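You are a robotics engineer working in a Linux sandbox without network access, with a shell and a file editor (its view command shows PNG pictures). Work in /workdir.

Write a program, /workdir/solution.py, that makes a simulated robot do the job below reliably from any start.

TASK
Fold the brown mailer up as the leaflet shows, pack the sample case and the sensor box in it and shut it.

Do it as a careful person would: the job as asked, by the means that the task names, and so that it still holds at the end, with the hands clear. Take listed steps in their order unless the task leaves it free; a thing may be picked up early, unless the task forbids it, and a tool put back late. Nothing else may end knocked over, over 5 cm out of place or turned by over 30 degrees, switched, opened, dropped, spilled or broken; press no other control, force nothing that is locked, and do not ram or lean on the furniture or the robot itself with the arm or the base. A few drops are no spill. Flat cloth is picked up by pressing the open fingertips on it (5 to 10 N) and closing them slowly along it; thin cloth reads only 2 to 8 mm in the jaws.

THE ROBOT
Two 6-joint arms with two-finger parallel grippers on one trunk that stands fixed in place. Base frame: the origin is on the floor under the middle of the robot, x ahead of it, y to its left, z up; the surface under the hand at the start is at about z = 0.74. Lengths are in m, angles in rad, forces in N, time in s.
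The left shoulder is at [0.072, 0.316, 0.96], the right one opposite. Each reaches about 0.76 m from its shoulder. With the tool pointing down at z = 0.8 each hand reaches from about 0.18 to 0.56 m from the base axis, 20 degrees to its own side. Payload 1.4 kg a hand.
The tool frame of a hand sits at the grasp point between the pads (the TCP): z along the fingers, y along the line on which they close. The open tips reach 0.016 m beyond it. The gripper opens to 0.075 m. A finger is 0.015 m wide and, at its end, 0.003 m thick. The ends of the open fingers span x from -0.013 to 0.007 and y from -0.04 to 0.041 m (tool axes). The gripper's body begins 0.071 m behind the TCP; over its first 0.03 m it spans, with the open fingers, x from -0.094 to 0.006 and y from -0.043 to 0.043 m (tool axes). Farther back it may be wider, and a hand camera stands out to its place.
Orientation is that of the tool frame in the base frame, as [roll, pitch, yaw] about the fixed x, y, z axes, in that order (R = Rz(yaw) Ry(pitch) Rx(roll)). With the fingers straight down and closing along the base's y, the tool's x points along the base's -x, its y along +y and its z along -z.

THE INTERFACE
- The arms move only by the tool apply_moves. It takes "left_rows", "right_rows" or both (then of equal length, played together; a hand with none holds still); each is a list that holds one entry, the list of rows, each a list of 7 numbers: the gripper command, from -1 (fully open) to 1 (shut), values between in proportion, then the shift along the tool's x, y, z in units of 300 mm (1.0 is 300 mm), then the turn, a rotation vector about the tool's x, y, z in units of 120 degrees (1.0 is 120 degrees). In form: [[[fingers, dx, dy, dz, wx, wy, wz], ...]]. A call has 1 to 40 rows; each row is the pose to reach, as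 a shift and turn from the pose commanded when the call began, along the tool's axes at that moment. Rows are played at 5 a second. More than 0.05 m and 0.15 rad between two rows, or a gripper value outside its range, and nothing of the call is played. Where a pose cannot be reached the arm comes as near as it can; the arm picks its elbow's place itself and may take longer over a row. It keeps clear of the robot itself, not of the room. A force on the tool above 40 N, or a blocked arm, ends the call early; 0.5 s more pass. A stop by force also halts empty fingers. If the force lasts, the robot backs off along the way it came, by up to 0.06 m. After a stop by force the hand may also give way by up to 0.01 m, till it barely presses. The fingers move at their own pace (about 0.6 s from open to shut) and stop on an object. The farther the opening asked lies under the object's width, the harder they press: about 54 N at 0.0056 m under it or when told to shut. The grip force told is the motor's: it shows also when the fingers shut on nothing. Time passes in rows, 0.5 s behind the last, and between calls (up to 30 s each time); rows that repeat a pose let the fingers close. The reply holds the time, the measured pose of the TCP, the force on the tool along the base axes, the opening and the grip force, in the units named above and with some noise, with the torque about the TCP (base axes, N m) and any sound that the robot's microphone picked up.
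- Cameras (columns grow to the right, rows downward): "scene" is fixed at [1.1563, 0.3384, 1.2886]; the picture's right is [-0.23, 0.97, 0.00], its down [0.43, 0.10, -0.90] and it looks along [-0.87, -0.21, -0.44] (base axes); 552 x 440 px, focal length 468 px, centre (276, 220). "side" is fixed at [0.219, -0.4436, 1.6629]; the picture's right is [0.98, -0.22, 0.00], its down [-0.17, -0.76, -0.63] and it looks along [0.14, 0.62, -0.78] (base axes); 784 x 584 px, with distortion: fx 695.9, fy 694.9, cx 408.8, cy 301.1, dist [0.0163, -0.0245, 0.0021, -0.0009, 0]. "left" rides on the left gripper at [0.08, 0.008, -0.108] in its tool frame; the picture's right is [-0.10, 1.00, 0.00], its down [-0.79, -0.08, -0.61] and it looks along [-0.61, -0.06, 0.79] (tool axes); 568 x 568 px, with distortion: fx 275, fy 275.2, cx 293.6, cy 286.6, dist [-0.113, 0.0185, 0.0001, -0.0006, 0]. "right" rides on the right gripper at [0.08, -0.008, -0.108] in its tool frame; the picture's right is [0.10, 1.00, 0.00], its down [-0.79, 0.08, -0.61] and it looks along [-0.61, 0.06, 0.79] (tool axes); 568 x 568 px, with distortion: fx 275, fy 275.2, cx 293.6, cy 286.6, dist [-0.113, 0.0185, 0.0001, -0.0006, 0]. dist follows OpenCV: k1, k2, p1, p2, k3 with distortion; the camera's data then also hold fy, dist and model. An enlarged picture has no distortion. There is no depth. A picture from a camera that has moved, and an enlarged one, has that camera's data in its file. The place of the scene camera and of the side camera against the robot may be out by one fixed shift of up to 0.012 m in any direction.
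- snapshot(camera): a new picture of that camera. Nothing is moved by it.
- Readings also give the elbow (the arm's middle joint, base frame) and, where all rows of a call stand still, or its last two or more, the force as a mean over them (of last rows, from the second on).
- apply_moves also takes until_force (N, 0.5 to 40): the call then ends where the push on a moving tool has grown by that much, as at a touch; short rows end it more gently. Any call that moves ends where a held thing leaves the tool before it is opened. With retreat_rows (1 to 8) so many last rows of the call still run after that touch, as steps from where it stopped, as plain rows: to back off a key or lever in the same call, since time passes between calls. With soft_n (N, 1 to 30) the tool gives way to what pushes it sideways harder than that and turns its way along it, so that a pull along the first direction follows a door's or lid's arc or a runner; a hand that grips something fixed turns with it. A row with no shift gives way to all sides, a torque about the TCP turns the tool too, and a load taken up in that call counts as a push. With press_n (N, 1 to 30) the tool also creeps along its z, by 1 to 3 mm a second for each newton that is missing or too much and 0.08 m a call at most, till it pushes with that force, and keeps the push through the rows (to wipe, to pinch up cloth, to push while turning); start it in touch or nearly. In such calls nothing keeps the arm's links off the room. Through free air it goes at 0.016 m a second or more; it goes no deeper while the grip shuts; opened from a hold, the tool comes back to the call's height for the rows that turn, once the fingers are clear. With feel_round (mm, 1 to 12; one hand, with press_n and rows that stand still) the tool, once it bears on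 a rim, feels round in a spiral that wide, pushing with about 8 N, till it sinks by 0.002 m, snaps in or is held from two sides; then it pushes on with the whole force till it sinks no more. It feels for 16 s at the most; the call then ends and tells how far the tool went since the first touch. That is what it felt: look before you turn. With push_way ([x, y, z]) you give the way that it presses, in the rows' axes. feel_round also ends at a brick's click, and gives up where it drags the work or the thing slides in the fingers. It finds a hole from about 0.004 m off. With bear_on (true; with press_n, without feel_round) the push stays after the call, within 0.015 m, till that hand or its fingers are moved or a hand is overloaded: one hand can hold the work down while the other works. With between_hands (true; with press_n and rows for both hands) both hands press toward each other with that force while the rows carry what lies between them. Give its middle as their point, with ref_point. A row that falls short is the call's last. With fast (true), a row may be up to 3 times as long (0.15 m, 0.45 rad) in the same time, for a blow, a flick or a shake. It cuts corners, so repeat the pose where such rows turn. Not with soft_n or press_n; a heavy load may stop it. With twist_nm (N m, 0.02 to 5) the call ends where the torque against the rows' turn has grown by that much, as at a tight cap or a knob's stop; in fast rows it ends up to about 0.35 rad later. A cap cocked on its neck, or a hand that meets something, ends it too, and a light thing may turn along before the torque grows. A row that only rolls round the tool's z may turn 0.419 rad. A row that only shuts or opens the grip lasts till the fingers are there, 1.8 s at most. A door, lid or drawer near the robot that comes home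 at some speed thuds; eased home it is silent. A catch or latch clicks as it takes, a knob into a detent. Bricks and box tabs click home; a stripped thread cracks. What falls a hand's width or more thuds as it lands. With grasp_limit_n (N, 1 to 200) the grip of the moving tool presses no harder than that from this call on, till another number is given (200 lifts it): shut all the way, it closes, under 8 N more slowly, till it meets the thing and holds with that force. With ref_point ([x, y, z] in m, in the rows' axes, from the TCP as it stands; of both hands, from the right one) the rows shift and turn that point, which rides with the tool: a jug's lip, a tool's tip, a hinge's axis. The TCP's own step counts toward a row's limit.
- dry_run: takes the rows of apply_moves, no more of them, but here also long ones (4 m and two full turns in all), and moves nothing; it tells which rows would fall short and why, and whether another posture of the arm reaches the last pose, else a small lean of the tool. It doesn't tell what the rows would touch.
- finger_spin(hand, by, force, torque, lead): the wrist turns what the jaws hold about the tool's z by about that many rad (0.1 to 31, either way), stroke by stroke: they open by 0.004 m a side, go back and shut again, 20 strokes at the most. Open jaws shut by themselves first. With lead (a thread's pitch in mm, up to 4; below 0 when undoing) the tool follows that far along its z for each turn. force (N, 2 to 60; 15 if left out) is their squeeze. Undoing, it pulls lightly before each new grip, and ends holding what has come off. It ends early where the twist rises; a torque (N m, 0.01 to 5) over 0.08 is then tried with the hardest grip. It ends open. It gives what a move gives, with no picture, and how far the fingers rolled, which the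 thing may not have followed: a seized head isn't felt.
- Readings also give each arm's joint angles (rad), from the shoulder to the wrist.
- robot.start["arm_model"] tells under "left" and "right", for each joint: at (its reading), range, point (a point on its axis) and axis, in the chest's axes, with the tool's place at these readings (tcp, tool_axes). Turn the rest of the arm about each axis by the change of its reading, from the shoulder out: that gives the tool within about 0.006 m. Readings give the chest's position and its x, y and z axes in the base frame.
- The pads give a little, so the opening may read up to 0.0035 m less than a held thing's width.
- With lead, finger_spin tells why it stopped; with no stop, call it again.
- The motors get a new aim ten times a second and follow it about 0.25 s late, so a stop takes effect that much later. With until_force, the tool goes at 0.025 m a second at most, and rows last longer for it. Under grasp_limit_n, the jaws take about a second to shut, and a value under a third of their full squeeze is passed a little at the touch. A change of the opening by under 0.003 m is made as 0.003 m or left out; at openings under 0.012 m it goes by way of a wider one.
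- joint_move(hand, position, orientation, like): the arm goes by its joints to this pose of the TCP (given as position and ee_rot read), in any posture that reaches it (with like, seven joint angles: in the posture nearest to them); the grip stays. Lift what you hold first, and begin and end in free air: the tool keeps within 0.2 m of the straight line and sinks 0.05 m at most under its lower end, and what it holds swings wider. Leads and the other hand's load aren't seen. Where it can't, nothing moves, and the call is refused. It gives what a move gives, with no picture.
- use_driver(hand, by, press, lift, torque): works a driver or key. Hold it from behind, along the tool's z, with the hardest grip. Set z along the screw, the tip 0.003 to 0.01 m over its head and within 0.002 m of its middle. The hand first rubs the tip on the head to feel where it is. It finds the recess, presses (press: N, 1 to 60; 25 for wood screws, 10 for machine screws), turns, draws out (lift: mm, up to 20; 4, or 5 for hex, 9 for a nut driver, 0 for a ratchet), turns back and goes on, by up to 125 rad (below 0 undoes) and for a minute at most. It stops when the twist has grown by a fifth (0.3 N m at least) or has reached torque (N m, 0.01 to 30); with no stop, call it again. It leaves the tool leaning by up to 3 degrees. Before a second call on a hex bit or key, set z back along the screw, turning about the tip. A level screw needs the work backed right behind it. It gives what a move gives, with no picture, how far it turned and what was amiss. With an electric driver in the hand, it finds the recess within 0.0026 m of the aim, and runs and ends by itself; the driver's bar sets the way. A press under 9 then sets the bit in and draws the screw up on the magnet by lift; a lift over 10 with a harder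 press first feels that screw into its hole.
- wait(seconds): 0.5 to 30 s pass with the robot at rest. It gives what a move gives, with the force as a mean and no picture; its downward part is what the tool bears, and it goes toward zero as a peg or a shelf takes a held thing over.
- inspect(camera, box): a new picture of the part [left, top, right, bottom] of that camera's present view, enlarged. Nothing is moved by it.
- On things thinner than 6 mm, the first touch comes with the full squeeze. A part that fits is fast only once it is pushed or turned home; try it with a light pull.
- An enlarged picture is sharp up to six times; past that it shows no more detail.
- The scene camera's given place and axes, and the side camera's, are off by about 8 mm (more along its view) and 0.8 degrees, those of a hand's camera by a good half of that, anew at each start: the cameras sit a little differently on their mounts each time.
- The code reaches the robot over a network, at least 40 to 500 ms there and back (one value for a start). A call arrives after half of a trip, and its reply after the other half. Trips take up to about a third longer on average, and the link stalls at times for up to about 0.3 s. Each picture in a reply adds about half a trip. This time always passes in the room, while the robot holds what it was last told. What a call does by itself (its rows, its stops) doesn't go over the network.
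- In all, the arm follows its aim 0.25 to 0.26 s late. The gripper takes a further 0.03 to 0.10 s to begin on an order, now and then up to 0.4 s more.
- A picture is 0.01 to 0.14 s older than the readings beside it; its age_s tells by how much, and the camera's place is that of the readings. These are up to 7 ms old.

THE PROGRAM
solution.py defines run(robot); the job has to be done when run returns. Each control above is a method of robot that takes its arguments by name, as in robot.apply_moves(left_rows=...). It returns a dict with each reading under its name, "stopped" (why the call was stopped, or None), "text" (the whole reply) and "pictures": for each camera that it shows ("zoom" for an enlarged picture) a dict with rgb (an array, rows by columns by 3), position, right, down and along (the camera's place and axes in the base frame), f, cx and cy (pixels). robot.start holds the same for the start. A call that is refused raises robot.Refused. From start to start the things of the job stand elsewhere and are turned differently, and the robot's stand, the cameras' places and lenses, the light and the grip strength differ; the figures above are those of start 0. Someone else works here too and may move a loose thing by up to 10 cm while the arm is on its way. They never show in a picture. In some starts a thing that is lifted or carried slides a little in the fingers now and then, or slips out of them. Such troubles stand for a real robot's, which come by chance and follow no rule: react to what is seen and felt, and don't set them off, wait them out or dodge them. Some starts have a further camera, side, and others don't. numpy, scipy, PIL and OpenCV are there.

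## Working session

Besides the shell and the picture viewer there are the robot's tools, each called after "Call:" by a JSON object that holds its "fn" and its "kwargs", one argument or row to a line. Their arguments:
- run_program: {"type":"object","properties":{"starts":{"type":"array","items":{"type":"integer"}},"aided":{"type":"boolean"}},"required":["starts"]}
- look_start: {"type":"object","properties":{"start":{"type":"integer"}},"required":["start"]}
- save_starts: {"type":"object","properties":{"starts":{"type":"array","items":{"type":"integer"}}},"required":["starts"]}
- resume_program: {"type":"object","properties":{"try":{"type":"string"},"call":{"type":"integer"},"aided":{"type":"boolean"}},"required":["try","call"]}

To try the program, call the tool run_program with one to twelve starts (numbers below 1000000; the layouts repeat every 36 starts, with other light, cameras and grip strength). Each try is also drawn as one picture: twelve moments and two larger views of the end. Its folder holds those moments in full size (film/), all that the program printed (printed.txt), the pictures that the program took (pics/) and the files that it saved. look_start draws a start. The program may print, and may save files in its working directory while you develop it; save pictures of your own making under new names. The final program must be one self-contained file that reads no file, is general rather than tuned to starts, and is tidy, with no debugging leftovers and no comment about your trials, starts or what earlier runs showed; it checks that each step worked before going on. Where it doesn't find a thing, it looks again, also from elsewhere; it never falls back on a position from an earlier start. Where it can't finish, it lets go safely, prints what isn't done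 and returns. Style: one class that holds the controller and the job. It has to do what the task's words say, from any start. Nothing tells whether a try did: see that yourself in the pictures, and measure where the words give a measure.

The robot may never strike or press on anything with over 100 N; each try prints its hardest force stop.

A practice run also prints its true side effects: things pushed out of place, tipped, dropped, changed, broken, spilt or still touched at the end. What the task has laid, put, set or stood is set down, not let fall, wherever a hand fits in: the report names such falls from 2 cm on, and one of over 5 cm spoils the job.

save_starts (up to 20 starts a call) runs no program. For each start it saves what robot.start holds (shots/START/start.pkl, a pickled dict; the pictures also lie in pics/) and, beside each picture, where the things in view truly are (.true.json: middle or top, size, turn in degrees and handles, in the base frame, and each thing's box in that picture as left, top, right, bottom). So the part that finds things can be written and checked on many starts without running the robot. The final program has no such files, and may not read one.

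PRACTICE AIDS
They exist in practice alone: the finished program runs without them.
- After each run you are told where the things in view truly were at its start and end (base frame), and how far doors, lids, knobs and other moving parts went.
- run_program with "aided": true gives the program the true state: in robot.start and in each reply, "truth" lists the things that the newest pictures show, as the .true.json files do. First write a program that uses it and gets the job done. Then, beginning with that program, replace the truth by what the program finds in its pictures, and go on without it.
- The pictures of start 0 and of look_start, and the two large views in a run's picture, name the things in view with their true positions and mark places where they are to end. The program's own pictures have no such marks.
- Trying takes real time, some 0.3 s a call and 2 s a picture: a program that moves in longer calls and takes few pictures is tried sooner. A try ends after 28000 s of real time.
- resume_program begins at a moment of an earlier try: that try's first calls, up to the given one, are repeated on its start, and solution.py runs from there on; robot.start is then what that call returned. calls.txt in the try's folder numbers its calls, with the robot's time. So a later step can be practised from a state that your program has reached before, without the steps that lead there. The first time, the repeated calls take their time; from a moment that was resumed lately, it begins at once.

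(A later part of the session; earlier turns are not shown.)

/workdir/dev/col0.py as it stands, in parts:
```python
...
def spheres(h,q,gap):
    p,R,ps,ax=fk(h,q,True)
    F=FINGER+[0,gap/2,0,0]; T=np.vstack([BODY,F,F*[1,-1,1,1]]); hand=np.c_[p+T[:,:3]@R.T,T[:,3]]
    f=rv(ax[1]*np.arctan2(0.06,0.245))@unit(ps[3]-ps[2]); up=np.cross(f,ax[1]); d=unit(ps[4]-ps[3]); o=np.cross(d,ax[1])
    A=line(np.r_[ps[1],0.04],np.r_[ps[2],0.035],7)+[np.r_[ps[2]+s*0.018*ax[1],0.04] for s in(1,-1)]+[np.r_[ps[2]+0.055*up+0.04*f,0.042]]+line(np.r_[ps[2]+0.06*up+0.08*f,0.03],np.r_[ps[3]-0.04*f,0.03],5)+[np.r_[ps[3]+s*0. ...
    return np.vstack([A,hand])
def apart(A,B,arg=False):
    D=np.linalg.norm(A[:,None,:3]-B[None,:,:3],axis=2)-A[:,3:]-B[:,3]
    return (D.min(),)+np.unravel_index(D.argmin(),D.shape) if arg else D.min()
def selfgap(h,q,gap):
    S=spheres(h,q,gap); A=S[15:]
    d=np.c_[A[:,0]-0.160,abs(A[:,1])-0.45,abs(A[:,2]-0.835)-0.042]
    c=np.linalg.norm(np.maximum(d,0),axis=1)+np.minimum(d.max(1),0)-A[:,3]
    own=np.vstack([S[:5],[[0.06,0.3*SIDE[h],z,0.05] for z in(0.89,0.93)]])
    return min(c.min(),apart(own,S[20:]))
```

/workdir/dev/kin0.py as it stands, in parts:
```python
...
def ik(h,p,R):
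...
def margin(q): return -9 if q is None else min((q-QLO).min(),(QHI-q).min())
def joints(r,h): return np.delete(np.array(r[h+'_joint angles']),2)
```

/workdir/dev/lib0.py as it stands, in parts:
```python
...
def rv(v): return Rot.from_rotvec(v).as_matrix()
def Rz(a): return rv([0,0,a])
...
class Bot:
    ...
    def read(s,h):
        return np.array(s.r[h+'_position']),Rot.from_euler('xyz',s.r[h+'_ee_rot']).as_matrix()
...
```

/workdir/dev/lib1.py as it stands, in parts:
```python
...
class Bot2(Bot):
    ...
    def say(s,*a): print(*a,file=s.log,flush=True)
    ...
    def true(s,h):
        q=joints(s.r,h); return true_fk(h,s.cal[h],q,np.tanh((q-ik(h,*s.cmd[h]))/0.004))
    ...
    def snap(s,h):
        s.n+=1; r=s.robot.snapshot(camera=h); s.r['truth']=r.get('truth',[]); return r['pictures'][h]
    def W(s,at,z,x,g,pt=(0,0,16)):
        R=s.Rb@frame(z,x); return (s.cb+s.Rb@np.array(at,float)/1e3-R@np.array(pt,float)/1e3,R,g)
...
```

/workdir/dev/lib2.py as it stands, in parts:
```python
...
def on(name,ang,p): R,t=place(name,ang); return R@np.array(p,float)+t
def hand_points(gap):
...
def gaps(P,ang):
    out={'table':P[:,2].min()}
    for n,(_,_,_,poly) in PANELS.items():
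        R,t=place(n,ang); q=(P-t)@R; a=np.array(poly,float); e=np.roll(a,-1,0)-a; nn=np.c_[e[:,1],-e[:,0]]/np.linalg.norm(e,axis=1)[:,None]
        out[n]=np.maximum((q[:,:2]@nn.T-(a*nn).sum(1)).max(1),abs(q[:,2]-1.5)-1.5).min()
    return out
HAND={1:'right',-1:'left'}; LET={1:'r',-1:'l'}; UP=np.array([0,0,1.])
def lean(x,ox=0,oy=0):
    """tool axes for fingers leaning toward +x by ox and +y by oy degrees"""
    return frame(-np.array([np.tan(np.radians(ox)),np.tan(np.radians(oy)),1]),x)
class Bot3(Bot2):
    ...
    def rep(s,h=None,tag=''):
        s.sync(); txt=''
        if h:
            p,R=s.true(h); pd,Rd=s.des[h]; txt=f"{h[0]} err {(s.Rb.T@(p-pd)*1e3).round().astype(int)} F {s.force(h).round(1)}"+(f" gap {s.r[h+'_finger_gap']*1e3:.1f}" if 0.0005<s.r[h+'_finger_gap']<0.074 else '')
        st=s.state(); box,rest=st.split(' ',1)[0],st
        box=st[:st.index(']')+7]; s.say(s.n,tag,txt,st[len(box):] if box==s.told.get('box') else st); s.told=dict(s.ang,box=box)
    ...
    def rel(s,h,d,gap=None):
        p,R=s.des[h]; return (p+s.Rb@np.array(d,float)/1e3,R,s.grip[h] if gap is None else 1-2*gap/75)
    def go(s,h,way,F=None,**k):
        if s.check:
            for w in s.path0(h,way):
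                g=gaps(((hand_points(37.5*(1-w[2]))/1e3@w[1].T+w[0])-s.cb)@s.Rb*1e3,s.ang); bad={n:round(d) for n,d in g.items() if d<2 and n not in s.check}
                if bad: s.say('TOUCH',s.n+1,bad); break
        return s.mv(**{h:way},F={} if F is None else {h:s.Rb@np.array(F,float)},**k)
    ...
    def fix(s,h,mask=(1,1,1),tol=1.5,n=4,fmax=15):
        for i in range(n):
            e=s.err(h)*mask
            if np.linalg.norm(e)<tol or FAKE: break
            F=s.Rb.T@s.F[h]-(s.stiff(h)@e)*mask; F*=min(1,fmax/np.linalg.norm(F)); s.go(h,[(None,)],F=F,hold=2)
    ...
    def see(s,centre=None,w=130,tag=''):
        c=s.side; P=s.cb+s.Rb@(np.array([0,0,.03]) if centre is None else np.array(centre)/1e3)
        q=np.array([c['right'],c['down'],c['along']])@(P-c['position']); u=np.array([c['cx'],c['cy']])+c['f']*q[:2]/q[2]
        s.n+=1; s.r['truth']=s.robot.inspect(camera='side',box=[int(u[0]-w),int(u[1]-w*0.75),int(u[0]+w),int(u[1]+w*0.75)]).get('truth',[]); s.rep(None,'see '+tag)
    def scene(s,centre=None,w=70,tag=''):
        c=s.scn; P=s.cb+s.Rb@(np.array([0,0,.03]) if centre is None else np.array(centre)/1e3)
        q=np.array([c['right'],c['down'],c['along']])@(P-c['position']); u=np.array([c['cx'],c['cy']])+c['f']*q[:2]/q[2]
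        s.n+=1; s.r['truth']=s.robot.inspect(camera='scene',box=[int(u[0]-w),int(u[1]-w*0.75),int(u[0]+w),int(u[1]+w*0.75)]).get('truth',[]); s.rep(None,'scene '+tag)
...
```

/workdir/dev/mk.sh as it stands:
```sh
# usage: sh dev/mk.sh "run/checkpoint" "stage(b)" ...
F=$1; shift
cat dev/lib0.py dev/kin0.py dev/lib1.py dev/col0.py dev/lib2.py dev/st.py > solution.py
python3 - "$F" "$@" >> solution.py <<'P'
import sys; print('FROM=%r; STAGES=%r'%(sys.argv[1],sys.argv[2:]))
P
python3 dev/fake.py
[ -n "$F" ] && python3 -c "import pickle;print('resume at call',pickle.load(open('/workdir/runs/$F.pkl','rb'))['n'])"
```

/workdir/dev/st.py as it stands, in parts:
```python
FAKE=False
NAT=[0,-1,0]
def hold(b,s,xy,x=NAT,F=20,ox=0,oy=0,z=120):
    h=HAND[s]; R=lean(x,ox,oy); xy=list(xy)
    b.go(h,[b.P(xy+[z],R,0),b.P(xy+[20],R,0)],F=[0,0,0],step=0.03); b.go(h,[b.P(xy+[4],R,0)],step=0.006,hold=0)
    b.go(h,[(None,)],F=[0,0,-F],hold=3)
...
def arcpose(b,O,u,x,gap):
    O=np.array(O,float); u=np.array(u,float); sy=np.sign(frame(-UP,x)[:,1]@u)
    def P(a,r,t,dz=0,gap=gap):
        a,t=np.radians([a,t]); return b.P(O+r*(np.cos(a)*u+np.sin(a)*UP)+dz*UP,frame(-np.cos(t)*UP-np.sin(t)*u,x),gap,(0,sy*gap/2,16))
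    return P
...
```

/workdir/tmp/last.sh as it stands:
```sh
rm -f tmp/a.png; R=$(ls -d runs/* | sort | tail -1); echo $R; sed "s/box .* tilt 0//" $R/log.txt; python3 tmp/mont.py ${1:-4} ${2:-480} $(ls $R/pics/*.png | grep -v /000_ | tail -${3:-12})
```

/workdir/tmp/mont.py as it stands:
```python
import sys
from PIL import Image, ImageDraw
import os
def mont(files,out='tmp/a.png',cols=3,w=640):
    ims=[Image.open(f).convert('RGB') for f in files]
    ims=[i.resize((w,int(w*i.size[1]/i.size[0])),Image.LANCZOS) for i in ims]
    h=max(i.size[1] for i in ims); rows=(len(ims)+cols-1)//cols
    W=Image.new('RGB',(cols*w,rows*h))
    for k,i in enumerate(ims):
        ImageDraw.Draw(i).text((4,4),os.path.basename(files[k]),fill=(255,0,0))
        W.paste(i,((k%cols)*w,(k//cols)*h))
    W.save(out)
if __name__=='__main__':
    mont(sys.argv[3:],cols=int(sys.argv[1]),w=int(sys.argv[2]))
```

Call:
{"fn": "resume_program", "kwargs": {
  "try": "024_start14",
  "call": 30,
  "aided": true
}}

```text
start 14: the program crashed; ended at 99 s after 32 calls; force stops 0; side effects: mailer is still touched; picture: runs/030_start14/film.png
truly, at the start (base frame, m): brown mailer middle [0.366, 0.078, 0.741], turned -94.0 degrees; sample case middle [0.484, 0.337, 0.749], turned -36.0 degrees; brown mailer inside top [0.37, 0.078, 0.743], turned -94.0 degrees; sensor box middle [0.458, -0.275, 0.75], turned -55.0 degrees; brown mailer right wall top middle [0.352, -0.098, 0.741], turned to 0.0 degrees (shut 90.0, open 0.0); brown mailer right outer wall middle [0.355, -0.062, 0.741], turned to 0.0 degrees (shut 90.0, open 0.0); brown mailer right inner wall middle [0.349, -0.133, 0.741], turned to 0.0 degrees (shut 90.0, open 0.0); brown mailer right front ear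 middle [0.258, -0.049, 0.741], turned to -0.0 degrees (shut 90.0, open 0.0); brown mailer right back ear middle [0.453, -0.063, 0.741], turned to 0.0 degrees (shut 90.0, open 0.0); brown mailer front wall middle [0.267, 0.086, 0.741], turned to 0.0 degrees (shut 90.0, open 0.0); brown mailer back wall middle [0.465, 0.071, 0.741], turned to -0.0 degrees (shut 90.0, open 0.0); brown mailer right lid wing middle [0.554, -0.058, 0.741], turned to 0.0 degrees (shut 90.0, open 0.0); brown mailer left inner wall middle [0.382, 0.29, 0.741], turned to 0.0 degrees (shut 90.0, open 0.0); brown mailer lid middle [0.562, 0.063, 0.741], turned to -0.0 degrees (shut 90.0, open 0.0); brown mailer left front ear middle [0.278, 0.22, 0.741], turned to -0.0 degrees (shut 90.0, open 0.0); brown mailer left wall top middle [0.379, 0.255, 0.741], turned to 0.0 degrees (shut 90.0, open 0.0)
truly, at the end (base frame, m): brown mailer middle [0.398, 0.001, 0.741], turned -87.0 degrees; sample case middle [0.484, 0.337, 0.749], turned -36.0 degrees; brown mailer inside top [0.402, 0.002, 0.743], turned -87.0 degrees; sensor box middle [0.468, -0.294, 0.75], turned -61.0 degrees; brown mailer right front ear middle [0.308, -0.138, 0.749], turned to 12.8 degrees (shut 90.0, open 0.0); brown mailer left outer wall middle [0.391, 0.142, 0.742], turned to 0.1 degrees (shut 90.0, open 0.0); brown mailer back wall middle [0.498, 0.007, 0.741], turned to 0.0 degrees (shut 90.0, open 0.0); brown mailer left back ear middle [0.489, 0.141, 0.742], turned to 0.1 degrees (shut 90.0, open 0.0); brown mailer right outer wall middle [0.406, -0.139, 0.742], turned to 0.0 degrees (shut 90.0, open 0.0); brown mailer left wall top middle [0.389, 0.178, 0.742], turned to -0.0 degrees (shut 90.0, open 0.0); brown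 mailer front wall middle [0.3, -0.004, 0.742], turned to 0.6 degrees (shut 90.0, open 0.0); brown mailer right wall top middle [0.408, -0.175, 0.742], turned to 0.1 degrees (shut 90.0, open 0.0); brown mailer left front ear middle [0.293, 0.131, 0.742], turned to 0.0 degrees (shut 90.0, open 0.0); brown mailer right inner wall middle [0.41, -0.211, 0.742], turned to 0.1 degrees (shut 90.0, open 0.0); brown mailer left inner wall middle [0.387, 0.213, 0.742], turned to -0.0 degrees (shut 90.0, open 0.0); brown mailer lid middle [0.595, 0.012, 0.741], turned to -0.0 degrees (shut 90.0, open 0.0)
truly, parts that move: brown mailer right wall top turns from 90 (shut) to 0 (open) degrees: 0 at the start, 0 to 0.1 on the way, 0.1 at the end; brown mailer right outer wall turns from 90 (shut) to 0 (open) degrees: 0 at the start, 0 to 0.1 on the way, 0 at the end; brown mailer right inner wall turns from 90 (shut) to 0 (open) degrees: 0 at the start, 0 to 0.1 on the way, 0.1 at the end; brown mailer right front ear turns from 90 (shut) to 0 (open) degrees: -0 at the start, -0 to 12.8 on the way, 12.8 at the end; brown mailer right back ear turns from 90 (shut) to 0 (open) degrees: 0 at the start, 0 to 0 on the way, 0 at the end; brown mailer front wall turns from 90 (shut) to 0 (open) degrees: 0 at the start, 0 to 0.7 on the way, 0.6 at the end; brown mailer back wall turns from 90 (shut) to 0 (open) degrees: -0 at the start, -0 to -0 on the way, 0 at the end; brown mailer right lid wing turns from 90 (shut) to 0 (open) degrees: 0 at the start, 0 to 0 on the way, 0 at the end
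Traceback (most recent call last):
  File "solution.py", line 283, in run
    for st in STAGES: b.say('==',st); eval(st); b.save(''.join(c for c in st.replace('(b','',1) if c.isalnum() or c=='-'))
                                      ~~~~^^^^
  File "<string>", line 1, in <module>
  File "solution.py", line 447, in zipf
    assert b.ang['fw']>5
           ^^^^^^^^^^^^^
AssertionError
```

```bash
cd /workdir; sh tmp/last.sh 4 400 3
```

```text
runs/030_start14
== zipf(b)
touch at -0.3051273259367111
39 in r err [  1 -20  -4] F [  1.    6.5 -10.9] box [393.   1.] -90.0 
44 in r err [-7  3 -1] F [-1.3 -5.   4.6] box [399.   1.] -87.0 rfe=13
45 slid r err [ -1 -12  -9] F [-0.8 -1.5  3.3]  
49 slid r err [ 2 -5 -2] F [0.1 2.8 5.6]  
52 16 0.7 r err [-3  4  5] F [ 0.5  1.9 -5.3]  
55 24 0.7 r err [ 4 -3 -4] F [-0.4  0.5  0.6]  
58 32 0.6 r err [-1  0 -1] F [ 0.7 -0.4  2.8] box [398.   1.] -87.0 
60 40 0.6 r err [0 1 0] F [ 0.7 -0.7  3. ]  
62 out r err [ 3 -2 -1] F [-0.1 -1.1  2.2]  
```

```bash
cd /workdir; for r in 021 022; do echo $r; grep -A16 "== crank" runs/${r}_start14/log.txt | cut -c1-170; done; grep -h "swept\|pried" runs/021_start14/log.txt | cut -c1-150
```

```text
021
== crank(b,1,1)
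30 pinch r err [-1 -2 -3] gap 3 box [392.   1.] -90.0 rbe=90
31 30 [9.5, 2.3, -5.0] r err [ 4  9 -6] gap 3 box [386.  -1.] -93.0 bw=10
32 60 [9.6, 1.1, -2.7] r err [ 9 19  4] gap 4 box [374.  -6.] -99.0 bw=16
33 90 [5.3, -4.9, 7.6] r err [ 5 36 21] gap 4 box [362.  -9.] -105.0 bw=13
34 see   box [362.  -9.] -105.0 
38 see   box [343. -11.] -114.0 rbe=66 bw=3
CHECKPOINT crank11 38
== crank(b,1,-1)
40 pinch r err [-2 -2 -4] gap 3 box [343. -11.] -114.0 rfe=90
41 30 [-6.6, -3.2, -2.6] r err [  1 -13  -6] gap 3 box [351. -11.] -111.0 fw=5
42 60 [-11.1, -1.9, 8.1] r err [  2 -29   4] gap 3 box [362. -11.] -106.0 fw=10
   > stopped in row 11 (right hand): the held thing left the tool; the commanded pose is now the measured one
43 90 [0.5, -1.1, 0.1] r err [-2 -8  5] gap 0 box [366. -11.] -104.0 rfe=68 fw=0
44 see   box [366. -11.] -104.0 
48 see   box [366. -11.] -104.0 
CHECKPOINT crank1-1 48
022
== crank(b,1,1,l0=-5)
31 pinch 6.8 0.0026 r err [-1  0 -1] gap 3 box [392.   1.] -90.0 rbe=90
32 15 [11.2, 4.1, -1.9] [0.03, 0.13, 0.03] 7.0 r err [ 0  8 -5] gap 3 box [391.   1.] -90.0 bw=7
33 30 [10.1, 3.1, -3.0] [0.07, 0.15, -0.03] 6.7 r err [ 6 10 -6] gap 3 box [385.  -2.] -94.0 rbe=91 bw=12
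34 45 [9.6, 0.5, -2.9] [-0.05, 0.16, -0.04] 6.8 r err [12 10 -5] gap 4 box [371.  -8.] -101.0 rbe=93 bw=14
35 60 [8.5, -0.1, -1.7] [-0.01, 0.15, -0.04] 7.1 r err [11 16  2] gap 5 box [352. -12.] -110.0 rbe=95 bw=17
36 75 [4.1, -4.6, 3.3] [0.0, 0.05, -0.02] 5.9 r err [ 2 25 12] gap 6 box [334. -12.] -119.0 rbe=100 bw=23
   > right hand out of reach, approached as far as the arm can: row 3 (row 3: the arm would meet the robot's body; short by 0.008 m and 0.035 rad)
17 pried r err [-1 -3 -1] gap 75 box [392.   1.] -90.0 rfe=33
19 swept r err [ 3 -3 -1] gap 75 box [392.   1.] -90.0 rfe=132
25 pried r err [ 3 -2 -9] gap 75 box [392.   1.] -90.0 rbe=24
27 swept r err [ 5 -1  0] gap 75 box [392.   1.] -90.0 rbe=130
```

```bash
cd /workdir; cat >> dev/st.py <<'E'
def work(b,h,P0,P1):
    dq=ik(h,*P1[:2])-ik(h,*P0[:2]); return float(KP*(ik(h,*b.cmd[h])-joints(b.r,h))@dq)
def crank(b,s,t,l0,A,d=30,r=35,e=90,F=6,base=False):
    h=HAND[s]; w='bw' if t>0 else 'fw'; n=LET[s]+w[0]+'e'; a0=b.ang.get(w,0)
    def P(a,gap,up=0):
        R=lean(NAT,0,l0-t*(a-a0)); return b.P(on(n,{w:a,n:e},[s*(105+d),t*(66.5+r),1.5])-R[:,2]*up,R,gap)
    b.go(h,[P(a0,75,70)],step=0.02)
    if base:
        b.go(h,[P(a0,75,40)]); W=[]
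        for a in range(10,A+1,10): b.go(h,[(P(a,75)[0]+[0,0,0.06],P(a,75)[1])],step=0.005); W.append(work(b,h,P(a-.5,0),P(a+.5,0))*57.3)
        b.say('base',np.round(W,2)); b.go(h,[P(a0,75,70)],step=0.02)
    b.go(h,[P(a0,75)],step=0.02); b.go(h,[P(a0,0)],hold=4); b.snap(h); b.rep(h,'pinch')
    for a in range(int(a0)+10,A+1,10):
        b.go(h,[P(a-5,0),P(a,0)],step=0.005,F=[0,0,-F]); b.rep(h,f'{a} M {work(b,h,P(a-.5,0),P(a+.5,0))*57.3+F*(P(a+.5,0)[0]-P(a-.5,0)[0])[2]*57.3:.2f} rot {np.degrees(b.Rb.T@Rot.from_matrix(b.true(h)[1]@b.des[h][1].T).as_rotvec()).round()}')
    b.see(w=170); a1=a*0.5-5
    for v in np.linspace(a,a1,5)[1:]: b.go(h,[P(v,0)],step=0.005); b.rep(h,f'{v:.0f} M {work(b,h,P(v-.5,0),P(v+.5,0))*57.3+F*(P(v+.5,0)[0]-P(v-.5,0)[0])[2]*57.3:.2f}')
    b.go(h,[P(a1,60)],hold=3,F=[0,0,0]); b.go(h,[P(a1,60,70)]); b.see(w=170)
    if FAKE: b.ang[w]=a1
def park(b,s): b.go(HAND[s],[(np.array([0.33,-0.33*s,0.92]),b.des[HAND[s]][1])],step=0.04)
E
sh dev/mk.sh 021_start14/ear11 "free(b,-1)" "park(b,-1)" "crank(b,1,-1,-25,60,base=True)"
```

```text
== free(b,-1)
== park(b,-1)
== crank(b,1,-1,-25,60,base=True)
CLEARBODY 33 right 1
LIMIT right [0.4436 0.9622 1.1215 1.5585 1.2983 0.3516]
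CLEARBODY 41 right -29
CLEARBODY 42 right -29
CLEARBODY 44 right -21
CLEARBODY 45 right 7

resume at call 28
```

```bash
cd /workdir; sh dev/mk.sh 021_start14/ear11 "free(b,-1)" "park(b,-1)" "crank(b,1,1,0,60,r=40,d=35,base=True)"
```

```text
== free(b,-1)
== park(b,-1)
== crank(b,1,1,0,60,r=40,d=35,base=True)

resume at call 28Traceback (most recent call last):
  File "/workdir/dev/fake.py", line 17, in <module>
    try: run(Fake(14))
         ~~~^^^^^^^^^^
  File "<string>", line 283, in run
  File "<string>", line 1, in <module>
  File "<string>", line 460, in crank
  File "<string>", line 249, in go
  File "<string>", line 117, in mv
  File "<string>", line 109, in solve
AssertionError: ('unreachable', 'right', 31, array([0.105 , 0.1065, 0.1225]))
```

```bash
cd /workdir; sh dev/mk.sh 021_start14/ear11 "free(b,-1)" "park(b,-1)" "crank(b,1,1,-10,60,r=35,d=35,base=True)"
```

```text
== free(b,-1)
== park(b,-1)
== crank(b,1,1,-10,60,r=35,d=35,base=True)

resume at call 28
```

Call:
{"fn": "resume_program", "kwargs": {
  "try": "021_start14",
  "call": 28,
  "aided": true
}}

```text
start 14: the program ran to its end; ended at 106 s after 29 calls; force stops 0; side effects: none; picture: runs/031_start14/film.png
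truly, at the start (base frame, m): brown mailer middle [0.366, 0.078, 0.741], turned -94.0 degrees; sample case middle [0.484, 0.337, 0.749], turned -36.0 degrees; brown mailer inside top [0.37, 0.078, 0.743], turned -94.0 degrees; sensor box middle [0.458, -0.275, 0.75], turned -55.0 degrees; brown mailer right wall top middle [0.352, -0.098, 0.741], turned to 0.0 degrees (shut 90.0, open 0.0); brown mailer right outer wall middle [0.355, -0.062, 0.741], turned to 0.0 degrees (shut 90.0, open 0.0); brown mailer right inner wall middle [0.349, -0.133, 0.741], turned to 0.0 degrees (shut 90.0, open 0.0); brown mailer right front ear middle [0.258, -0.049, 0.741], turned to -0.0 degrees (shut 90.0, open 0.0); brown mailer right back ear middle [0.453, -0.063, 0.741], turned to 0.0 degrees (shut 90.0, open 0.0); brown mailer front wall middle [0.267, 0.086, 0.741], turned to 0.0 degrees (shut 90.0, open 0.0); brown mailer back wall middle [0.465, 0.071, 0.741], turned to -0.0 degrees (shut 90.0, open 0.0); brown mailer right lid wing middle [0.554, -0.058, 0.741], turned to 0.0 degrees (shut 90.0, open 0.0); brown mailer left inner wall middle [0.382, 0.29, 0.741], turned to 0.0 degrees (shut 90.0, open 0.0); brown mailer lid middle [0.562, 0.063, 0.741], turned to -0.0 degrees (shut 90.0, open 0.0); brown mailer left front ear middle [0.278, 0.22, 0.741], turned to -0.0 degrees (shut 90.0, open 0.0); brown mailer left wall top middle [0.379, 0.255, 0.741], turned to 0.0 degrees (shut 90.0, open 0.0)
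truly, at the end (base frame, m): brown mailer middle [0.357, -0.006, 0.742], turned -90.0 degrees; sample case middle [0.484, 0.337, 0.749], turned -36.0 degrees; brown mailer inside top [0.361, -0.006, 0.743], turned -90.0 degrees; sensor box middle [0.467, -0.298, 0.75], turned -59.0 degrees; brown mailer right back ear middle [0.441, -0.123, 0.779], turned to 66.6 degrees (shut 90.0, open 0.0); brown mailer right outer wall middle [0.357, -0.147, 0.742], turned to 0.0 degrees (shut 90.0, open 0.0); brown mailer right wall top middle [0.357, -0.183, 0.742], turned to 0.1 degrees (shut 90.0, open 0.0); brown mailer back wall middle [0.453, -0.006, 0.754], turned to 23.0 degrees (shut 90.0, open 0.0); brown mailer right inner wall middle [0.357, -0.218, 0.742], turned to 0.1 degrees (shut 90.0, open 0.0); brown mailer right lid wing middle [0.544, -0.128, 0.793], turned to 0.0 degrees (shut 90.0, open 0.0); brown mailer right front ear middle [0.259, -0.136, 0.758], turned to 33.2 degrees (shut 90.0, open 0.0); brown mailer lid middle [0.543, -0.006, 0.792], turned to -0.4 degrees (shut 90.0, open 0.0); brown mailer front wall middle [0.258, -0.006, 0.742], turned to 0.0 degrees (shut 90.0, open 0.0); brown mailer left inner wall middle [0.357, 0.206, 0.742], turned to 0.0 degrees (shut 90.0, open 0.0); brown mailer left wall top middle [0.357, 0.171, 0.742], turned to 0.0 degrees (shut 90.0, open 0.0); brown mailer tuck flap middle [0.63, -0.006, 0.828], turned to -0.0 degrees (shut 90.0, open 0.0)
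truly, parts that move: brown mailer right wall top turns from 90 (shut) to 0 (open) degrees: 0 at the start, 0 to 0.1 on the way, 0.1 at the end; brown mailer right outer wall turns from 90 (shut) to 0 (open) degrees: 0 at the start, 0 to 0.1 on the way, 0 at the end; brown mailer right inner wall turns from 90 (shut) to 0 (open) degrees: 0 at the start, 0 to 0.1 on the way, 0.1 at the end; brown mailer right front ear turns from 90 (shut) to 0 (open) degrees: -0 at the start, -0 to 67.8 on the way, 33.2 at the end; brown mailer right back ear turns from 90 (shut) to 0 (open) degrees: 0 at the start, 0 to 90.6 on the way, 66.6 at the end; brown mailer front wall turns from 90 (shut) to 0 (open) degrees: 0 at the start, 0 to 0.2 on the way, 0 at the end; brown mailer back wall turns from 90 (shut) to 0 (open) degrees: -0 at the start, -0.1 to 59.2 on the way, 23 at the end; brown mailer right lid wing turns from 90 (shut) to 0 (open) degrees: 0 at the start, 0 to 0 on the way, 0 at the end
```

```bash
cd /workdir; sh tmp/last.sh 4 400 3
```

```text
runs/031_start14
== free(b,-1)
CHECKPOINT free-1 30
== park(b,-1)
CHECKPOINT park-1 31
== crank(b,1,1,-10,60,r=35,d=35,base=True)
base [4.94 4.9  3.44 1.68 1.23 3.33]
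43 pinch r err [-1 -1 -1] F [ 0.1  0.1 -0.6] gap 2.2 box [391.   0.] -89.0 rbe=90
44 10 M 3.45 rot [-1.  0. -0.] r err [ 2 -6 -2] F [-0.1  0.7 -5.1] gap 2.2 box [384.  -3.] -89.0 bw=9
45 20 M 2.62 rot [-1.  1. -1.] r err [ 1 -4 -2] F [ 0.3 -0.6 -2.6] gap 2.2 box [381.  -3.] -89.0 bw=19
46 30 M 3.34 rot [-2.  0. -1.] r err [ 1 -5 -3] F [ 0.2 -0.4 -2.3] gap 2.2 box [376.  -4.] -90.0 bw=28
47 40 M 1.33 rot [-1.  0. -0.] r err [ 2 -5 -3] F [ 0.8 -2.1 -1.3] gap 2.2 box [370.  -5.] -90.0 bw=39
48 50 M 2.63 rot [-1. -0. -0.] r err [ 3 -5 -4] F [ 0.4 -0.8 -3.4] gap 2.2 box [365.  -5.] -90.0 rfe=58 bw=49
49 60 M 3.01 rot [-1. -0. -1.] r err [ 3 -2 -4] F [ 0.6 -2.7 -3.2] gap 2.2 box [364.  -6.] -90.0 rfe=9 bw=59
50 see    
51 51 M -2.66 r err [ 3 -2 -4] F [ 0.2 -1.1 -4.3] gap 2.2 box [361.  -6.] -90.0 rfe=33 bw=50
52 42 M -2.57 r err [ 3 -4 -4] F [ 0.1 -0.2 -5.3] gap 2.2 box [358.  -6.] -90.0 bw=42
53 34 M -2.46 r err [ 2 -2 -4] F [ 0. -0. -6.] gap 2.2 box [357.  -6.] -90.0 bw=33
54 25 M -2.12 r err [ 1  0 -3] F [-0.  -0.3 -5.2] gap 2.2  bw=25
57 see    rbe=67 bw=23
CHECKPOINT crank11-1060r35d35baseTrue 57
```

```bash
cd /workdir; cat >> dev/st.py <<'E'
def earpose(b,s,t,l0,d=35,r=35,e=90):
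    w='bw' if t>0 else 'fw'; n=LET[s]+w[0]+'e'; a0=b.ang.get(w,0)
    def P(a,gap,up=0):
        R=lean(NAT,0,l0-t*(a-a0)); return b.P(on(n,{w:a,n:e},[s*(105+d),t*(66.5+r),1.5])-R[:,2]*up,R,gap)
    return P
def turned(b,pose,w,d=(0,0,0),about=None):
    p,R,g=pose; W=rv(b.Rb@np.radians(w)); c=p if about is None else b.cb+b.Rb@np.array(about)/1e3
    return (c+W@(p-c)+b.Rb@np.array(d)/1e3,W@R,g)
def liftfront(b):
    P=earpose(b,1,1,-10); b.go('right',[P(0,75,70),P(0,75)],step=0.02); b.go('right',[P(0,0)],hold=4); b.rep('right','pinch')
    b.go('left',[(None,)],F=[0,0,0],hold=3); b.go('left',[b.rel('left',[0,0,70])],step=0.03)
    Q=arcpose(b,[-35,-66.5,0],[0,-1,0],[-1,0,0],75); b.go('left',[Q(0,72,15,90)],step=0.03)
    b.go('left',[Q(0,74,27,30),Q(0,74,27,7)],step=0.01); c=(b.cb,b.Rb)
    b.go('right',[turned(b,P(0,0),[-4,0,0],[0,0,35])],step=0.006); b.scene(w=110); b.cb,b.Rb=c
    b.go('left',[Q(0,48,27,7)],step=0.005); b.fix('left'); b.rep('left','under'); b.cb,b.Rb=c; b.snap('left')
    b.go('right',[P(0,0)],step=0.006); b.go('right',[P(0,50)],hold=3); b.go('right',[P(0,50,60)],step=0.02); b.scene(w=110); b.cb,b.Rb=c
    hold(b,1,[15,35],ox=18,oy=-10,z=90); b.rep('right','held')
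def frontw(b,s=-1,x=35,A=135):
    P=arcpose(b,[x*s,-66.5,0],[0,-1,0],[s,0,0],75); h=HAND[s]
    for a in range(30,A+1,15): b.go(h,[P(a,48,25,3)],step=0.006,F=[0,3*np.sin(np.radians(a)),3*np.cos(np.radians(a))]); b.rep(h,f'{a}')
    b.see(); b.go(h,[P(a,48,25,3) for a in range(A,59,-15)]+[P(50,78,25),P(55,100,15,10)],step=0.015,F=[0,0,0]); b.rep(h,'rel')
    if FAKE: b.ang['fw']=62
E
sh dev/mk.sh 020_start14/hold-1-4520NAT28-20 "ear(b,1,1)" "liftfront(b)" "frontw(b)"
```

```text
== ear(b,1,1)
== liftfront(b)
CLEARANCE 35 ((-0.016952205689685005), (58), (47))
CLEARANCE 36 ((-0.0191692201353255), (58), (47))
CLEARANCE 37 ((-0.005571137240718177), (58), (47))
== frontw(b)
CLEARANCE 40 ((0.002749770608774897), (58), (15))
CLEARANCE 41 ((-0.0037512841242014552), (58), (15))
CLEARANCE 42 ((-0.012327227946655764), (58), (15))
CLEARANCE 43 ((-0.01795963739125525), (19), (12))
CLEARANCE 44 ((-0.02533291783120356), (19), (13))
CLEARANCE 45 ((-0.029516652560190967), (19), (13))
CLEARANCE 47 ((-0.02954421668213305), (19), (13))

resume at call 12
```

```bash
cd /workdir; cat > tmp/off.py <<'E'
for f in 'lib0 kin0 lib1 col0 lib2 st'.split(): exec(open(f'/workdir/dev/{f}.py').read())
class B(Bot3):
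    def __init__(s,X=0.393,Y=0,yaw=-90): s.cb=np.array([X,Y,0.74]); s.Rb=Rz(np.radians(yaw)); s.ang={}
def gapof(w): return 37.5*(1-w[2])
def sph(h,w):
    q=ik(h,*w[:2]); return None if margin(q)<0.03 else spheres(h,q,gapof(w)/1e3)
def pg(b,w,ang,skip=()):
    g=gaps(((hand_points(gapof(w))/1e3@w[1].T+w[0])-b.cb)@b.Rb*1e3,ang); return min((d,n) for n,d in g.items() if n not in skip)
def ok(h,w):
    q=ik(h,*w[:2]); return margin(q)>0.05 and selfgap(h,q,gapof(w)/1e3)>0.012
def best_hold(b,s,other,angs,xs,ys,n=5):
    h=HAND[s]; O=np.vstack([sph(HAND[-s],w) for w in other]); out=[]
    for x in xs:
      for y in ys:
        for yaw in(-30,0,30,60,90,110):
          for ox in(0,12,24):
            for oy in(-24,-12,0,12):
                w=b.P([x,y,3],lean(Rz(np.radians(s*yaw))@NAT,s*ox,oy),0)
                if ok(h,w): out.append((min(apart(sph(h,w),O)*1e3,25)-0.1*np.hypot(ox,oy),x,y,yaw,ox,oy,w))
    out.sort(key=lambda t:-t[0]); res=[]
    for o in out[:60]:
        g=min(pg(b,o[-1],a,('table','base','low','row')) for a in angs); res.append((round(min(o[0],g[0])),round(o[0]),round(g[0]),g[1])+o[1:6])
    res.sort(reverse=True)
    for r in res[:n]: print(r)
E
cat > tmp/h1.py <<'E'
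exec(open('/workdir/tmp/off.py').read())
b=B()
for x in(-45,-65):
    P=arcpose(b,[x,-66.5,0],[0,-1,0],[-1,0,0],75); print(x,[ok('left',P(a,48,25,3)) for a in range(0,136,45)])
    best_hold(b,1,[P(a,48,25,3) for a in range(0,136,45)],[{'fw':a,'rbe':66} for a in(0,90,135)],(20,45),(0,30))
E
python3 tmp/h1.py
```

```text
-45 [np.True_, np.True_, np.True_, np.True_]
(17, 17, 17, 'bw', 45, 30, 60, 24, 12)
(16, 16, 17, 'bw', 45, 30, 30, 24, 0)
(13, 22, 13, 'bw', 45, 30, 30, 24, 12)
(13, 21, 13, 'bw', 45, 30, 30, 12, 12)
(13, 17, 13, 'bw', 20, 30, 30, 24, 12)
-65 [np.True_, np.True_, np.True_, np.True_]
(17, 23, 17, 'bw', 45, 30, 30, 24, 0)
(17, 22, 17, 'bw', 45, 30, 60, 24, 12)
(16, 21, 16, 'fw', 45, 0, 0, 12, 12)
(16, 21, 16, 'bw', 45, 30, 0, 12, 0)
(16, 20, 16, 'bw', 20, 30, 0, 24, 0)
```

```bash
cd /workdir; sed -i 's/Q=arcpose(b,\[-35,-66.5,0\]/Q=arcpose(b,[-60,-66.5,0]/; s/hold(b,1,\[15,35\],ox=18,oy=-10,z=90)/hold(b,1,[45,20],Rz(0.5)@NAT,25,ox=20,z=90)/; s/def frontw(b,s=-1,x=35/def frontw(b,s=-1,x=60/' dev/st.py; sh dev/mk.sh 020_start14/hold-1-4520NAT28-20 "ear(b,1,1)" "liftfront(b)" "frontw(b)"
```

```text
== ear(b,1,1)
== liftfront(b)
== frontw(b)
CLEARANCE 45 ((0.009805354639711342), (19), (13))
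CLEARANCE 47 ((0.009849776209982564), (19), (13))

resume at call 12
```

Call:
{"fn": "resume_program", "kwargs": {
  "try": "020_start14",
  "call": 12,
  "aided": true
}}

```text
start 14: the program ran to its end; ended at 93 s after 39 calls; force stops 0; side effects: mailer is still touched; picture: runs/032_start14/film.png
truly, at the start (base frame, m): brown mailer middle [0.366, 0.078, 0.741], turned -94.0 degrees; sample case middle [0.484, 0.337, 0.749], turned -36.0 degrees; brown mailer inside top [0.37, 0.078, 0.743], turned -94.0 degrees; sensor box middle [0.458, -0.275, 0.75], turned -55.0 degrees; brown mailer right wall top middle [0.352, -0.098, 0.741], turned to 0.0 degrees (shut 90.0, open 0.0); brown mailer right outer wall middle [0.355, -0.062, 0.741], turned to 0.0 degrees (shut 90.0, open 0.0); brown mailer right inner wall middle [0.349, -0.133, 0.741], turned to 0.0 degrees (shut 90.0, open 0.0); brown mailer right front ear middle [0.258, -0.049, 0.741], turned to -0.0 degrees (shut 90.0, open 0.0); brown mailer right back ear middle [0.453, -0.063, 0.741], turned to 0.0 degrees (shut 90.0, open 0.0); brown mailer front wall middle [0.267, 0.086, 0.741], turned to 0.0 degrees (shut 90.0, open 0.0); brown mailer back wall middle [0.465, 0.071, 0.741], turned to -0.0 degrees (shut 90.0, open 0.0); brown mailer right lid wing middle [0.554, -0.058, 0.741], turned to 0.0 degrees (shut 90.0, open 0.0); brown mailer left inner wall middle [0.382, 0.29, 0.741], turned to 0.0 degrees (shut 90.0, open 0.0); brown mailer lid middle [0.562, 0.063, 0.741], turned to -0.0 degrees (shut 90.0, open 0.0); brown mailer left front ear middle [0.278, 0.22, 0.741], turned to -0.0 degrees (shut 90.0, open 0.0); brown mailer left wall top middle [0.379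, 0.255, 0.741], turned to 0.0 degrees (shut 90.0, open 0.0)
truly, at the end (base frame, m): brown mailer middle [0.406, 0.0, 0.741], turned -94.0 degrees; sample case middle [0.484, 0.337, 0.749], turned -36.0 degrees; brown mailer inside top [0.41, 0.0, 0.743], turned -94.0 degrees; sensor box middle [0.467, -0.293, 0.75], turned -60.0 degrees; brown mailer right outer wall middle [0.397, -0.14, 0.745], turned to 6.0 degrees (shut 90.0, open 0.0); brown mailer back wall middle [0.505, -0.006, 0.741], turned to -0.0 degrees (shut 90.0, open 0.0); brown mailer right back ear middle [0.496, -0.122, 0.769], turned to 67.2 degrees (shut 90.0, open 0.0); brown mailer front wall middle [0.307, 0.007, 0.741], turned to 0.0 degrees (shut 90.0, open 0.0); brown mailer right wall top middle [0.395, -0.176, 0.749], turned to 2.8 degrees (shut 90.0, open 0.0); brown mailer left front ear middle [0.317, 0.141, 0.742], turned to 0.0 degrees (shut 90.0, open 0.0); brown mailer right front ear middle [0.3, -0.128, 0.742], turned to 0.0 degrees (shut 90.0, open 0.0); brown mailer right inner wall middle [0.393, -0.21, 0.756], turned to 2.4 degrees (shut 90.0, open 0.0); brown mailer left outer wall middle [0.415, 0.141, 0.742], turned to 0.2 degrees (shut 90.0, open 0.0); brown mailer left wall top middle [0.417, 0.177, 0.742], turned to 0.2 degrees (shut 90.0, open 0.0); brown mailer lid middle [0.602, -0.012, 0.742], turned to 0.1 degrees (shut 90.0, open 0.0); brown mailer right lid wing middle [0.596, -0.133, 0.742], turned to 0.1 degrees (shut 90.0, open 0.0)
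truly, parts that move: brown mailer right wall top turns from 90 (shut) to 0 (open) degrees: 0 at the start, 0 to 2.8 on the way, 2.8 at the end; brown mailer right outer wall turns from 90 (shut) to 0 (open) degrees: 0 at the start, -0.1 to 6.1 on the way, 6 at the end; brown mailer right inner wall turns from 90 (shut) to 0 (open) degrees: 0 at the start, 0 to 2.4 on the way, 2.4 at the end; brown mailer right front ear turns from 90 (shut) to 0 (open) degrees: -0 at the start, -0 to -0 on the way, 0 at the end; brown mailer right back ear turns from 90 (shut) to 0 (open) degrees: 0 at the start, 0 to 131 on the way, 67.2 at the end; brown mailer front wall turns from 90 (shut) to 0 (open) degrees: 0 at the start, 0 to 8.7 on the way, 0 at the end; brown mailer back wall turns from 90 (shut) to 0 (open) degrees: -0 at the start, -0.5 to 7.6 on the way, -0 at the end; brown mailer right lid wing turns from 90 (shut) to 0 (open) degrees: 0 at the start, 0 to 0.1 on the way, 0.1 at the end
```

```bash
cd /workdir; sh tmp/last.sh 4 400 4
```

```text
runs/032_start14
== ear(b,1,1)
17 pried r err [ 1 -1 -5] F [-5.5 -0.4 -0.2] box [392.   1.] -90.0 rbe=27
18 rel r err [ 0 -2 -4] F [ 0.3 -0.2 -1. ]  rbe=7
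19 swept r err [ 3 -1  1] F [-1.   0.5 -0.3]  rbe=131
20 rel r err [-4  0  1] F [ 0.7 -0.2  0.6]  rbe=67
CHECKPOINT ear11 20
== liftfront(b)
22 pinch r err [ 0 -2 -3] F [ 0.4 -0.   0.3] gap 2.2  rbe=90
28 scene   box [390.  -1.] -89.0 tilt 7 rbe=83
33 under l err [ 0  1 -2] F [-0.8  0.4  4. ] box [395.  -3.] -90.0 tilt 8 
38 scene   box [398.  -4.] -91.0 tilt 5 row=2 rwt=2 rbe=67 riw=2 fw=2
41 held r err [-1  0 -4] F [  0.1  -0.3 -22.8] box [406.   0.] -93.0 row=6 fw=9
CHECKPOINT liftfront 41
== frontw(b)
42 30 l err [ 4 11 10] F [-0.4  0.2 -0.6] box [406.   0.] -94.0 fw=0
43 45 l err [ 4 13 10] F [-0.1  0.4 -0.7]  
44 60 l err [ 5 15 11] F [0.  0.1 0.1]  
45 75 l err [ 5 12  7] F [-0.3  1.7 -2.3]  
46 90 l err [ 4 12  5] F [-0.3  0.6 -0.9]  
47 105 l err [ 3 10  3] F [-0.4  0.3 -0.6]  
CLEARANCE 48 (np.float64(0.0074133778138367815), np.int64(58), np.int64(15))
48 120 l err [2 6 0] F [-0.4  1.5 -2.3]  
CLEARANCE 49 (np.float64(0.008799469100111576), np.int64(58), np.int64(15))
49 135 l err [ 1  1 -4] F [-0.4  1.3 -1.9]  
50 see    
51 rel l err [1 1 0] F [-0.4  0.  -1.4]  
CHECKPOINT frontw 51
```

```bash
cd /workdir; cat >> dev/st.py <<'E'
def frontw(b,s=-1,x=65,A=135):
    P=arcpose(b,[x*s,-66.5,0],[0,-1,0],[s,0,0],75); h=HAND[s]
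    b.go(h,[P(0,54,27,8),P(10,46,27,6)],step=0.005,F=[0,3,1]); b.rep(h,'in')
    for a in list(range(30,A,30))+[A]: b.go(h,[P(v,48,25,3) for v in(a-15,a)],step=0.006,F=[0,3*np.sin(np.radians(a)),2*np.cos(np.radians(a))]); b.rep(h,f'{a}')
    b.see(); b.go(h,[P(a,48,25,3) for a in range(A,59,-15)]+[P(50,78,25),P(55,100,15,10)],step=0.015,F=[0,0,0]); b.rep(h,'rel')
    if FAKE: b.ang['fw']=62
def frontear(b,s,A=135):
    h=HAND[s]; n=LET[s]+'fe'; R=lean([s,0,0],25*s,-10)
    def P(a,r=42,up=42,off=4): return b.P(on(n,{'fw':b.ang['fw'],n:a},[s*(105+r),-66.5-up,-off]),R,0)
    b.go(h,[P(-20,50,120,10),P(-20,50,42,10)],step=0.025); b.snap(h)
    b.go(h,[P(a) for a in range(0,A+1,15)],step=0.008); b.rep(h,'swept')
    b.go(h,[P(a) for a in range(A,44,-15)]+[P(45,50,130,5)],step=0.015); b.rep(h,'rel')
    if FAKE: b.ang[n]=65
E
sh dev/mk.sh 032_start14/liftfront "frontw(b)" "frontear(b,-1)"
```

```text
== frontw(b)
== frontear(b,-1)

resume at call 41
```

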